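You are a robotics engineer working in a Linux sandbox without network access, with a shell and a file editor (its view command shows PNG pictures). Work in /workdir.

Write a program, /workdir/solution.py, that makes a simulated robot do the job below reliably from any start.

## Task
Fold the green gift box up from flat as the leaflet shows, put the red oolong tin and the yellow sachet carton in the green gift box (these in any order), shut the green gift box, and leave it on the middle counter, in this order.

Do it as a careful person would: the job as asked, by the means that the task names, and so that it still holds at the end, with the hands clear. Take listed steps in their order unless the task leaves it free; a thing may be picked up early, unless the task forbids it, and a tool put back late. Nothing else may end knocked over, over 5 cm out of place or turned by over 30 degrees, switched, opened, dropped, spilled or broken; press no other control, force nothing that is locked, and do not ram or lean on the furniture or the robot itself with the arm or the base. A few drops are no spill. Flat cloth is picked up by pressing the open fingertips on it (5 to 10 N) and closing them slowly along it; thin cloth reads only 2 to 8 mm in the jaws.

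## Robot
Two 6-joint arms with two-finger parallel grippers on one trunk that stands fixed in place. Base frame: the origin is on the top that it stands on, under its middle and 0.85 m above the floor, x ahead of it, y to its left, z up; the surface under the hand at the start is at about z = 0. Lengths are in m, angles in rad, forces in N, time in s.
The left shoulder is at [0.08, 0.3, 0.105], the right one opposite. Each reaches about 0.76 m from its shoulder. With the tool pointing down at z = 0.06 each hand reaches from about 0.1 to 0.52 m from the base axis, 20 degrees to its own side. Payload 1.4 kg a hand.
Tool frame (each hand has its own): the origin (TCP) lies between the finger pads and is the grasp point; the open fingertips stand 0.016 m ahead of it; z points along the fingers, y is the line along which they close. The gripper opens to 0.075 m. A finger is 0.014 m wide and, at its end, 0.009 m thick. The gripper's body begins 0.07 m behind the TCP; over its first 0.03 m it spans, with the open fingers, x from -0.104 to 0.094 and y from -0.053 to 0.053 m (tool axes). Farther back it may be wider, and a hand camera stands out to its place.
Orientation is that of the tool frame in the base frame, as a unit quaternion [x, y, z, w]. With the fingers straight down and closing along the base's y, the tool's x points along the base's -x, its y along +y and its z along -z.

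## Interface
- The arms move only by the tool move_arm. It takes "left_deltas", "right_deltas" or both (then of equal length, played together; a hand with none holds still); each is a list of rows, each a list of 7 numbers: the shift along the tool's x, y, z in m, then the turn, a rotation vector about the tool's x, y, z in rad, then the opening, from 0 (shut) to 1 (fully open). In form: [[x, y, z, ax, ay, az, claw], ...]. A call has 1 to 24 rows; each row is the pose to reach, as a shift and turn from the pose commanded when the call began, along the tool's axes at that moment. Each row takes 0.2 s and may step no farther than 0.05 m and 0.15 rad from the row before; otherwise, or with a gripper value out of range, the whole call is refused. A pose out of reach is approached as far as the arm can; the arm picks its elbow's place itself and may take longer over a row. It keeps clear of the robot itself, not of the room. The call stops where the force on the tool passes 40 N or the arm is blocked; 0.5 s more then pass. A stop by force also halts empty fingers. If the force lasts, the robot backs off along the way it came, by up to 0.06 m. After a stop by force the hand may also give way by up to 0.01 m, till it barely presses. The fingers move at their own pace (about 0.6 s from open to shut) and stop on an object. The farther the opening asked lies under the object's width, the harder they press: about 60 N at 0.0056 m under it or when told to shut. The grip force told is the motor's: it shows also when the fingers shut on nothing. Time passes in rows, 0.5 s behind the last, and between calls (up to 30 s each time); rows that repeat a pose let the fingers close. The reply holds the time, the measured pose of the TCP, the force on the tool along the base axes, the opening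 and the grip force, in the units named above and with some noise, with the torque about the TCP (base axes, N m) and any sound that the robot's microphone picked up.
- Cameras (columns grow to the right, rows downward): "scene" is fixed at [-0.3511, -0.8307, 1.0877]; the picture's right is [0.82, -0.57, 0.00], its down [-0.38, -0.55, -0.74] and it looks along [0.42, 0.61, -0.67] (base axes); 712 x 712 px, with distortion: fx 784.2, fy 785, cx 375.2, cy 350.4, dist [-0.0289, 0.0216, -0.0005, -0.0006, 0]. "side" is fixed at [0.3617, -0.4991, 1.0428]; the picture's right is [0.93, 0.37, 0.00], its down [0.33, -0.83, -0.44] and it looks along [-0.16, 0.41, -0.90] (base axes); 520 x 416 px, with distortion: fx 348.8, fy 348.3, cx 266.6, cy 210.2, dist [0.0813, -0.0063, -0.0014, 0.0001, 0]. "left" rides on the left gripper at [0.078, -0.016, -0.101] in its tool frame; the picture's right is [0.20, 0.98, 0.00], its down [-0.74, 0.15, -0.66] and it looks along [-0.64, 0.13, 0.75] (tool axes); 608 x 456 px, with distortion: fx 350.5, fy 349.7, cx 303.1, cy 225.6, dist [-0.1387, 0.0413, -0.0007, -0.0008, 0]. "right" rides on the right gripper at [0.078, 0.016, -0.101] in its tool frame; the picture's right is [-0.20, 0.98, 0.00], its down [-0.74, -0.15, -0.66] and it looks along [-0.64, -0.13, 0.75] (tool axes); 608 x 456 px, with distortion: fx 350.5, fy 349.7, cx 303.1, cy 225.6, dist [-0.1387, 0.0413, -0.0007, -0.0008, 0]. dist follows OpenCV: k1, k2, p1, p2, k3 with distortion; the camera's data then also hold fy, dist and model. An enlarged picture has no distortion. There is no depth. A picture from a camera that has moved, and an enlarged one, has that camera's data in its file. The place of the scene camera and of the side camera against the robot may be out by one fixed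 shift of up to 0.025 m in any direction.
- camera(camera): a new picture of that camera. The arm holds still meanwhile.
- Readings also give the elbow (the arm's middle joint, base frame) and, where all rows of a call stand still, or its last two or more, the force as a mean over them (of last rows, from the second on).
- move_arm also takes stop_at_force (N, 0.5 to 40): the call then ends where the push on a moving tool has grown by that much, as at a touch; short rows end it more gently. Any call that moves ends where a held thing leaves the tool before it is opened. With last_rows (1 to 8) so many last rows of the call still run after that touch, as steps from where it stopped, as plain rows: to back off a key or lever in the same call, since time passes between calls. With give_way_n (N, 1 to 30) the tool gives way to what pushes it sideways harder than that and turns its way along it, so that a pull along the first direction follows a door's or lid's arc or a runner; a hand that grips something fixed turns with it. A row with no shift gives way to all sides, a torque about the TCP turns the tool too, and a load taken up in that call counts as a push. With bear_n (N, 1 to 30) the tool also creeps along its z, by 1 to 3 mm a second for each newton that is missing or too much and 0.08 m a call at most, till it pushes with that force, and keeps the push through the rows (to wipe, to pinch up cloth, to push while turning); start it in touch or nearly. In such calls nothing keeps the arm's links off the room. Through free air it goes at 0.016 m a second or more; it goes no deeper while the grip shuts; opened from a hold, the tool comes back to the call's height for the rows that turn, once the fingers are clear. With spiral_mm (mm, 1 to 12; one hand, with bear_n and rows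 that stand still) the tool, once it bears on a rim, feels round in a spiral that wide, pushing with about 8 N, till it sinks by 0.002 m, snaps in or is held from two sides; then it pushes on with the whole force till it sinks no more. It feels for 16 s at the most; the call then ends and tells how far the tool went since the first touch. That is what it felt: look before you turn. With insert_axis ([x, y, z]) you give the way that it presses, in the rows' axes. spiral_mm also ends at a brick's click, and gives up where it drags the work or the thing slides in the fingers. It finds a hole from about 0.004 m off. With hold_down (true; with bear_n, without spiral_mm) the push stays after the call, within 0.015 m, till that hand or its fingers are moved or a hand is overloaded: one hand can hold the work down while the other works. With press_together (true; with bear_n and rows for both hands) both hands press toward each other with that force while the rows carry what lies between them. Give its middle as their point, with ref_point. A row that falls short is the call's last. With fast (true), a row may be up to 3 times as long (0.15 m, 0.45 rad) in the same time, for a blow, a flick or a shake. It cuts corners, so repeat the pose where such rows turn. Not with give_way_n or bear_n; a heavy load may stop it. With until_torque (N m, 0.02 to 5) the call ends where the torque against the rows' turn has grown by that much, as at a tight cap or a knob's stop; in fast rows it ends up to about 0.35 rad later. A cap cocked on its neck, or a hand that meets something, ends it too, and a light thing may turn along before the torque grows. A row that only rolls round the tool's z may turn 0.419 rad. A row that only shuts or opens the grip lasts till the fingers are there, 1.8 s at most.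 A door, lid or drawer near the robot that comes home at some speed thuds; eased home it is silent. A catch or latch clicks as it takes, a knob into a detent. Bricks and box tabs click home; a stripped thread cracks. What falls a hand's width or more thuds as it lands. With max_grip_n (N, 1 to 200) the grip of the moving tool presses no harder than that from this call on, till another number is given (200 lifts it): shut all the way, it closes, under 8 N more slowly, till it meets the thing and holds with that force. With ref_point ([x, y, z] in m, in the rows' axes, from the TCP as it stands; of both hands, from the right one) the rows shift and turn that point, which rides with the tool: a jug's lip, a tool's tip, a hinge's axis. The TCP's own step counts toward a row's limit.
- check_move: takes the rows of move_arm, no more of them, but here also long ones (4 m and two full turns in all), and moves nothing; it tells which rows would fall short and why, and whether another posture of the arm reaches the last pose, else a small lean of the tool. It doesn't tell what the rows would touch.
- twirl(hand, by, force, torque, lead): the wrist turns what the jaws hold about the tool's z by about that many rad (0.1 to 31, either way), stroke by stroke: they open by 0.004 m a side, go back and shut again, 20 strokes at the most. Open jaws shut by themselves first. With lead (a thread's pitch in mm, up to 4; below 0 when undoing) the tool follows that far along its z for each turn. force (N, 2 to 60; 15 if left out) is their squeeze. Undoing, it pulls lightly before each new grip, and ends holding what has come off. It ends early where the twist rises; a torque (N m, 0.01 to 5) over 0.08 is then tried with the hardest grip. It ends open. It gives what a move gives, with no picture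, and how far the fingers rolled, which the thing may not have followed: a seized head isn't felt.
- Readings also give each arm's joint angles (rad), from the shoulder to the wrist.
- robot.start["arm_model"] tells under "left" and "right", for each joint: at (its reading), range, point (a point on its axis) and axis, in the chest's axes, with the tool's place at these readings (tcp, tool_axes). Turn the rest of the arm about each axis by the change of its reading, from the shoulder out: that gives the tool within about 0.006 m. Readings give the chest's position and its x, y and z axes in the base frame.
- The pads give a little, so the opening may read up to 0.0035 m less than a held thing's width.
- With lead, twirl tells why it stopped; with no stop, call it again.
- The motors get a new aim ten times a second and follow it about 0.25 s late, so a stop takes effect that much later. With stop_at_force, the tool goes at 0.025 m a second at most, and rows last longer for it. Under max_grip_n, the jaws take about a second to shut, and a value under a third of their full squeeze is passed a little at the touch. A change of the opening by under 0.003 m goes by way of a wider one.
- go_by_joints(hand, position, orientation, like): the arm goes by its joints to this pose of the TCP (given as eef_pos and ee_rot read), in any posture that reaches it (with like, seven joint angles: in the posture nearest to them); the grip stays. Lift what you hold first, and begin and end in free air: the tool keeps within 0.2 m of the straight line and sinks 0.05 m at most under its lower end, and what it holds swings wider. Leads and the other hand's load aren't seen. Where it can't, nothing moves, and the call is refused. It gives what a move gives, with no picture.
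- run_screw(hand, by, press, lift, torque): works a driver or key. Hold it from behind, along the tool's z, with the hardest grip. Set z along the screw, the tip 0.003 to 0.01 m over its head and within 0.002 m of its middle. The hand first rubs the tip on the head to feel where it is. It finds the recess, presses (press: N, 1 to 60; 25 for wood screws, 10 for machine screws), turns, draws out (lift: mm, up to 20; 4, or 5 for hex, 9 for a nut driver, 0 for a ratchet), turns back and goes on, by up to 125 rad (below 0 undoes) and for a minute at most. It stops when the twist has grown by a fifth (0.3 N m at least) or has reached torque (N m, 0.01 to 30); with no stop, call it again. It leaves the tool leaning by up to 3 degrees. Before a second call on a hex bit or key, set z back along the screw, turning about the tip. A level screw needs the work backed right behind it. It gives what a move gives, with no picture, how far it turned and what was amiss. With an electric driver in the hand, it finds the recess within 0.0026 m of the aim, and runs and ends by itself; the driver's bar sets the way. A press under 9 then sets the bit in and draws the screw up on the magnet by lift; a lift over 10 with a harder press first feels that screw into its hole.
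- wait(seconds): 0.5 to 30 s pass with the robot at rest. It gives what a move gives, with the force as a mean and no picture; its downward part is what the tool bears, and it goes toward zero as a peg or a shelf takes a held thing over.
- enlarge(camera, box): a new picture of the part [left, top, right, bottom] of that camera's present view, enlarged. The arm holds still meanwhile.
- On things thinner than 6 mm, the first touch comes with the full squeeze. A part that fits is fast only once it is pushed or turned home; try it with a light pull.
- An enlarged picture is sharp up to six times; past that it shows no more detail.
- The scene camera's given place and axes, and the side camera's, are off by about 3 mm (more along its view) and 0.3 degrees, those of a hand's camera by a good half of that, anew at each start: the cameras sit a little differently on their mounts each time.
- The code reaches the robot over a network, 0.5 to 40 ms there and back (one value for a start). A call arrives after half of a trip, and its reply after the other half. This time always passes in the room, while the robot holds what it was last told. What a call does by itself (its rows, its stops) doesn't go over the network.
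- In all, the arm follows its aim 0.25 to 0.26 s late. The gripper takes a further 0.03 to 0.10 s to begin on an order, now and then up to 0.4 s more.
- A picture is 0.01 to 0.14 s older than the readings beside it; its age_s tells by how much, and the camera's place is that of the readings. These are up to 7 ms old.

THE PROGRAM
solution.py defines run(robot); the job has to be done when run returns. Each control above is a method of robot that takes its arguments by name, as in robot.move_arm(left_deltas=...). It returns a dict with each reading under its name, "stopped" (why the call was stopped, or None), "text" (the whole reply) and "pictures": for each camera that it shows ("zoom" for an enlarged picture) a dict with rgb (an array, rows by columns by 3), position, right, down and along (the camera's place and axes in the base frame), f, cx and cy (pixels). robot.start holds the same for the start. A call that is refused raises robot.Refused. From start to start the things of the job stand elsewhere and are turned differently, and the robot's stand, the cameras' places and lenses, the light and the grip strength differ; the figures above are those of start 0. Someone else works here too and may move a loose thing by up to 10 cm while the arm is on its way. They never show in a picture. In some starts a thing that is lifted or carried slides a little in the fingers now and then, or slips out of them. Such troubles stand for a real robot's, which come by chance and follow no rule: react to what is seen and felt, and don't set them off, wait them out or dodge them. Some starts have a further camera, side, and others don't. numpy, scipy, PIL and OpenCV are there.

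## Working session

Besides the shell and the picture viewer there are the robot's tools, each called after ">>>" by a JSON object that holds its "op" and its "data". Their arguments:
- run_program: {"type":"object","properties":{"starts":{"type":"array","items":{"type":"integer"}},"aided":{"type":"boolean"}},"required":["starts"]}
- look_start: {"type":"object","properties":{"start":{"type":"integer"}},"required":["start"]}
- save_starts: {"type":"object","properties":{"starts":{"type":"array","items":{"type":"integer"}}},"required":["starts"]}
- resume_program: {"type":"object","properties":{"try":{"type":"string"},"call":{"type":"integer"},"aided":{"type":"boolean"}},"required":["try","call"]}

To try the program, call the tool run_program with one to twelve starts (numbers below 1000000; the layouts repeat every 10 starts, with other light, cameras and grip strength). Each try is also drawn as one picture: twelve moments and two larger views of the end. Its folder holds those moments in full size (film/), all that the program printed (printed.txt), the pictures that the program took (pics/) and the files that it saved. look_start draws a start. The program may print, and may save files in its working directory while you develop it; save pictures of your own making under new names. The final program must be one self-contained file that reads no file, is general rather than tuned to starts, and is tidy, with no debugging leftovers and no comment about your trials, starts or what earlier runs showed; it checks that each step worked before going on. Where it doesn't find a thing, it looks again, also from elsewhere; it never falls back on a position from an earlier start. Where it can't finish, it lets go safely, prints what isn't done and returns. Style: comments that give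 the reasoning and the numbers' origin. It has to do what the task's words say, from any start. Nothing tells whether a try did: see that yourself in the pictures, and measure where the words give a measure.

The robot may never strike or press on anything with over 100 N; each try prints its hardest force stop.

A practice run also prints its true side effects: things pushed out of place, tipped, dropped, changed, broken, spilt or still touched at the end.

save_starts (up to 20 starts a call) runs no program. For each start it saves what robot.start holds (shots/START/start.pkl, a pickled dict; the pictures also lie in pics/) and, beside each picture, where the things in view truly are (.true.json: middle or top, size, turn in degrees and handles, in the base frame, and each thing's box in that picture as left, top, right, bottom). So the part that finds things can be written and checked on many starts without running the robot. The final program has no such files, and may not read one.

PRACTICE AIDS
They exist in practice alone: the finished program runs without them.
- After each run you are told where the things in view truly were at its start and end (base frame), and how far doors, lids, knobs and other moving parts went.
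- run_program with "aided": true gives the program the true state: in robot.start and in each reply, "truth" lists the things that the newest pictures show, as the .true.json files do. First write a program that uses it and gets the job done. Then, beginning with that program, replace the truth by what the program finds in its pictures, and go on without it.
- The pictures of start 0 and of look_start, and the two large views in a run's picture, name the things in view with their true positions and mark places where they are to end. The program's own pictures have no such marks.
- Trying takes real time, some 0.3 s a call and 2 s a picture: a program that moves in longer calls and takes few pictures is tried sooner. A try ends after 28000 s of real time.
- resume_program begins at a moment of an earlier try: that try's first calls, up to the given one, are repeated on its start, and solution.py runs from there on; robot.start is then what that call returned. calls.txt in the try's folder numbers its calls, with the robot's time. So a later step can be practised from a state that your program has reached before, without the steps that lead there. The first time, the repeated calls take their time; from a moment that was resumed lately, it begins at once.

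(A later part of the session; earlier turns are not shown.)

View /tmp/m.png

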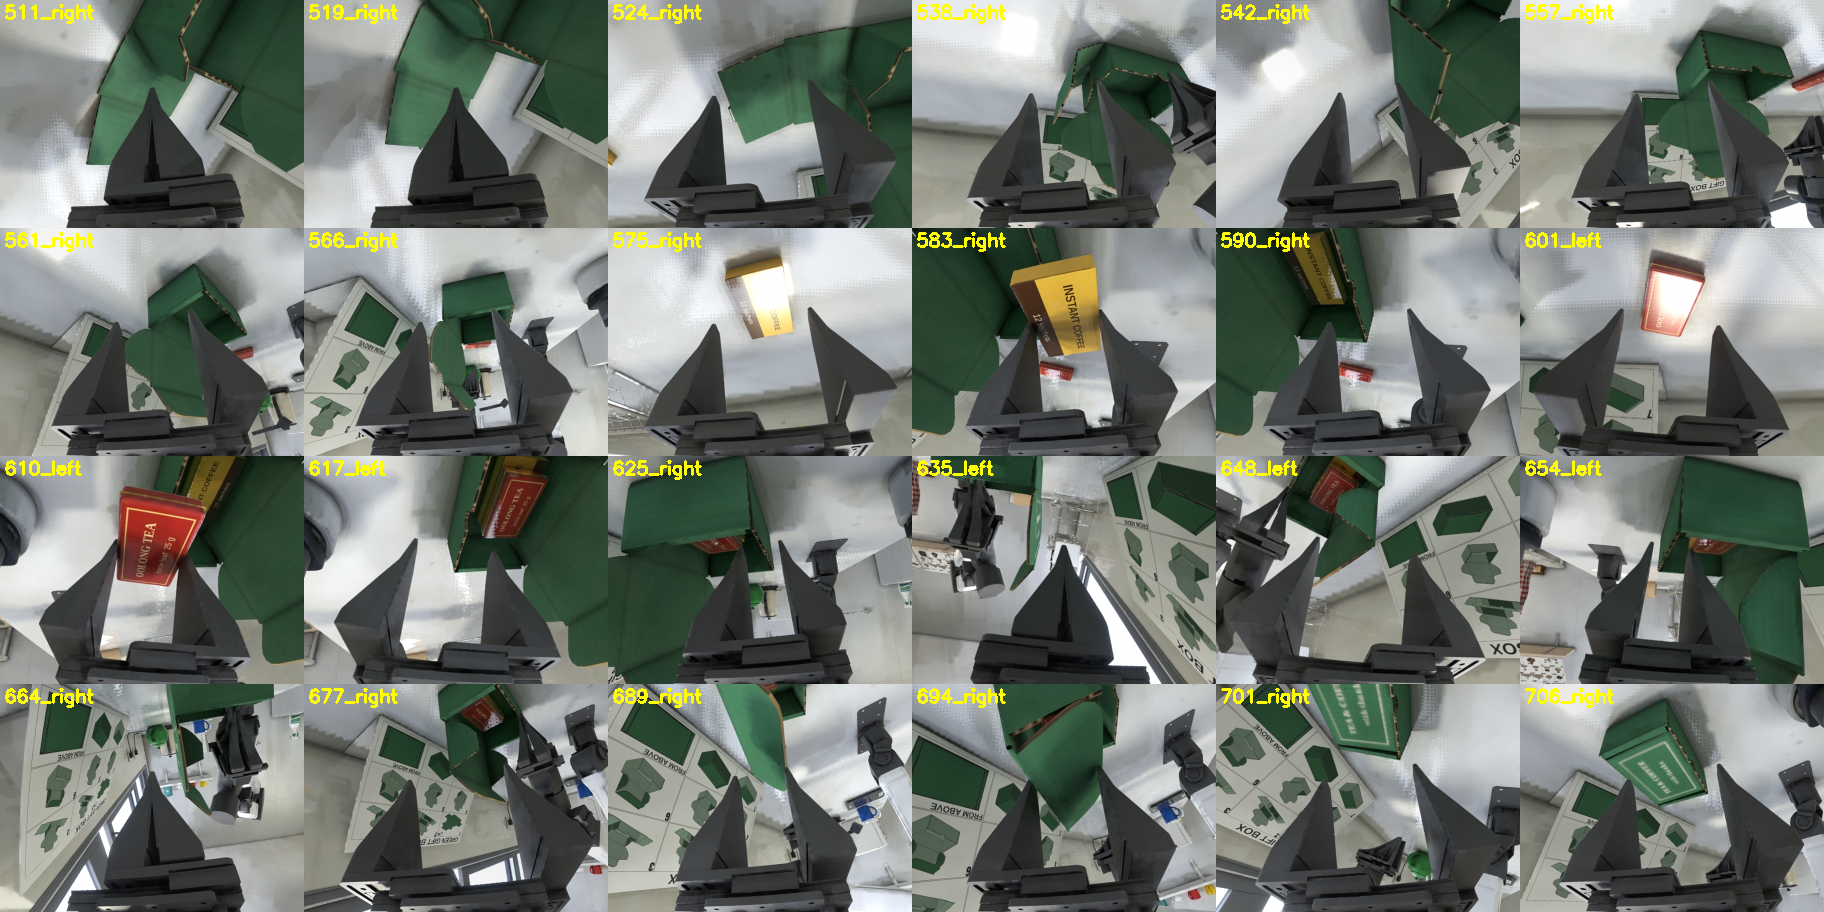

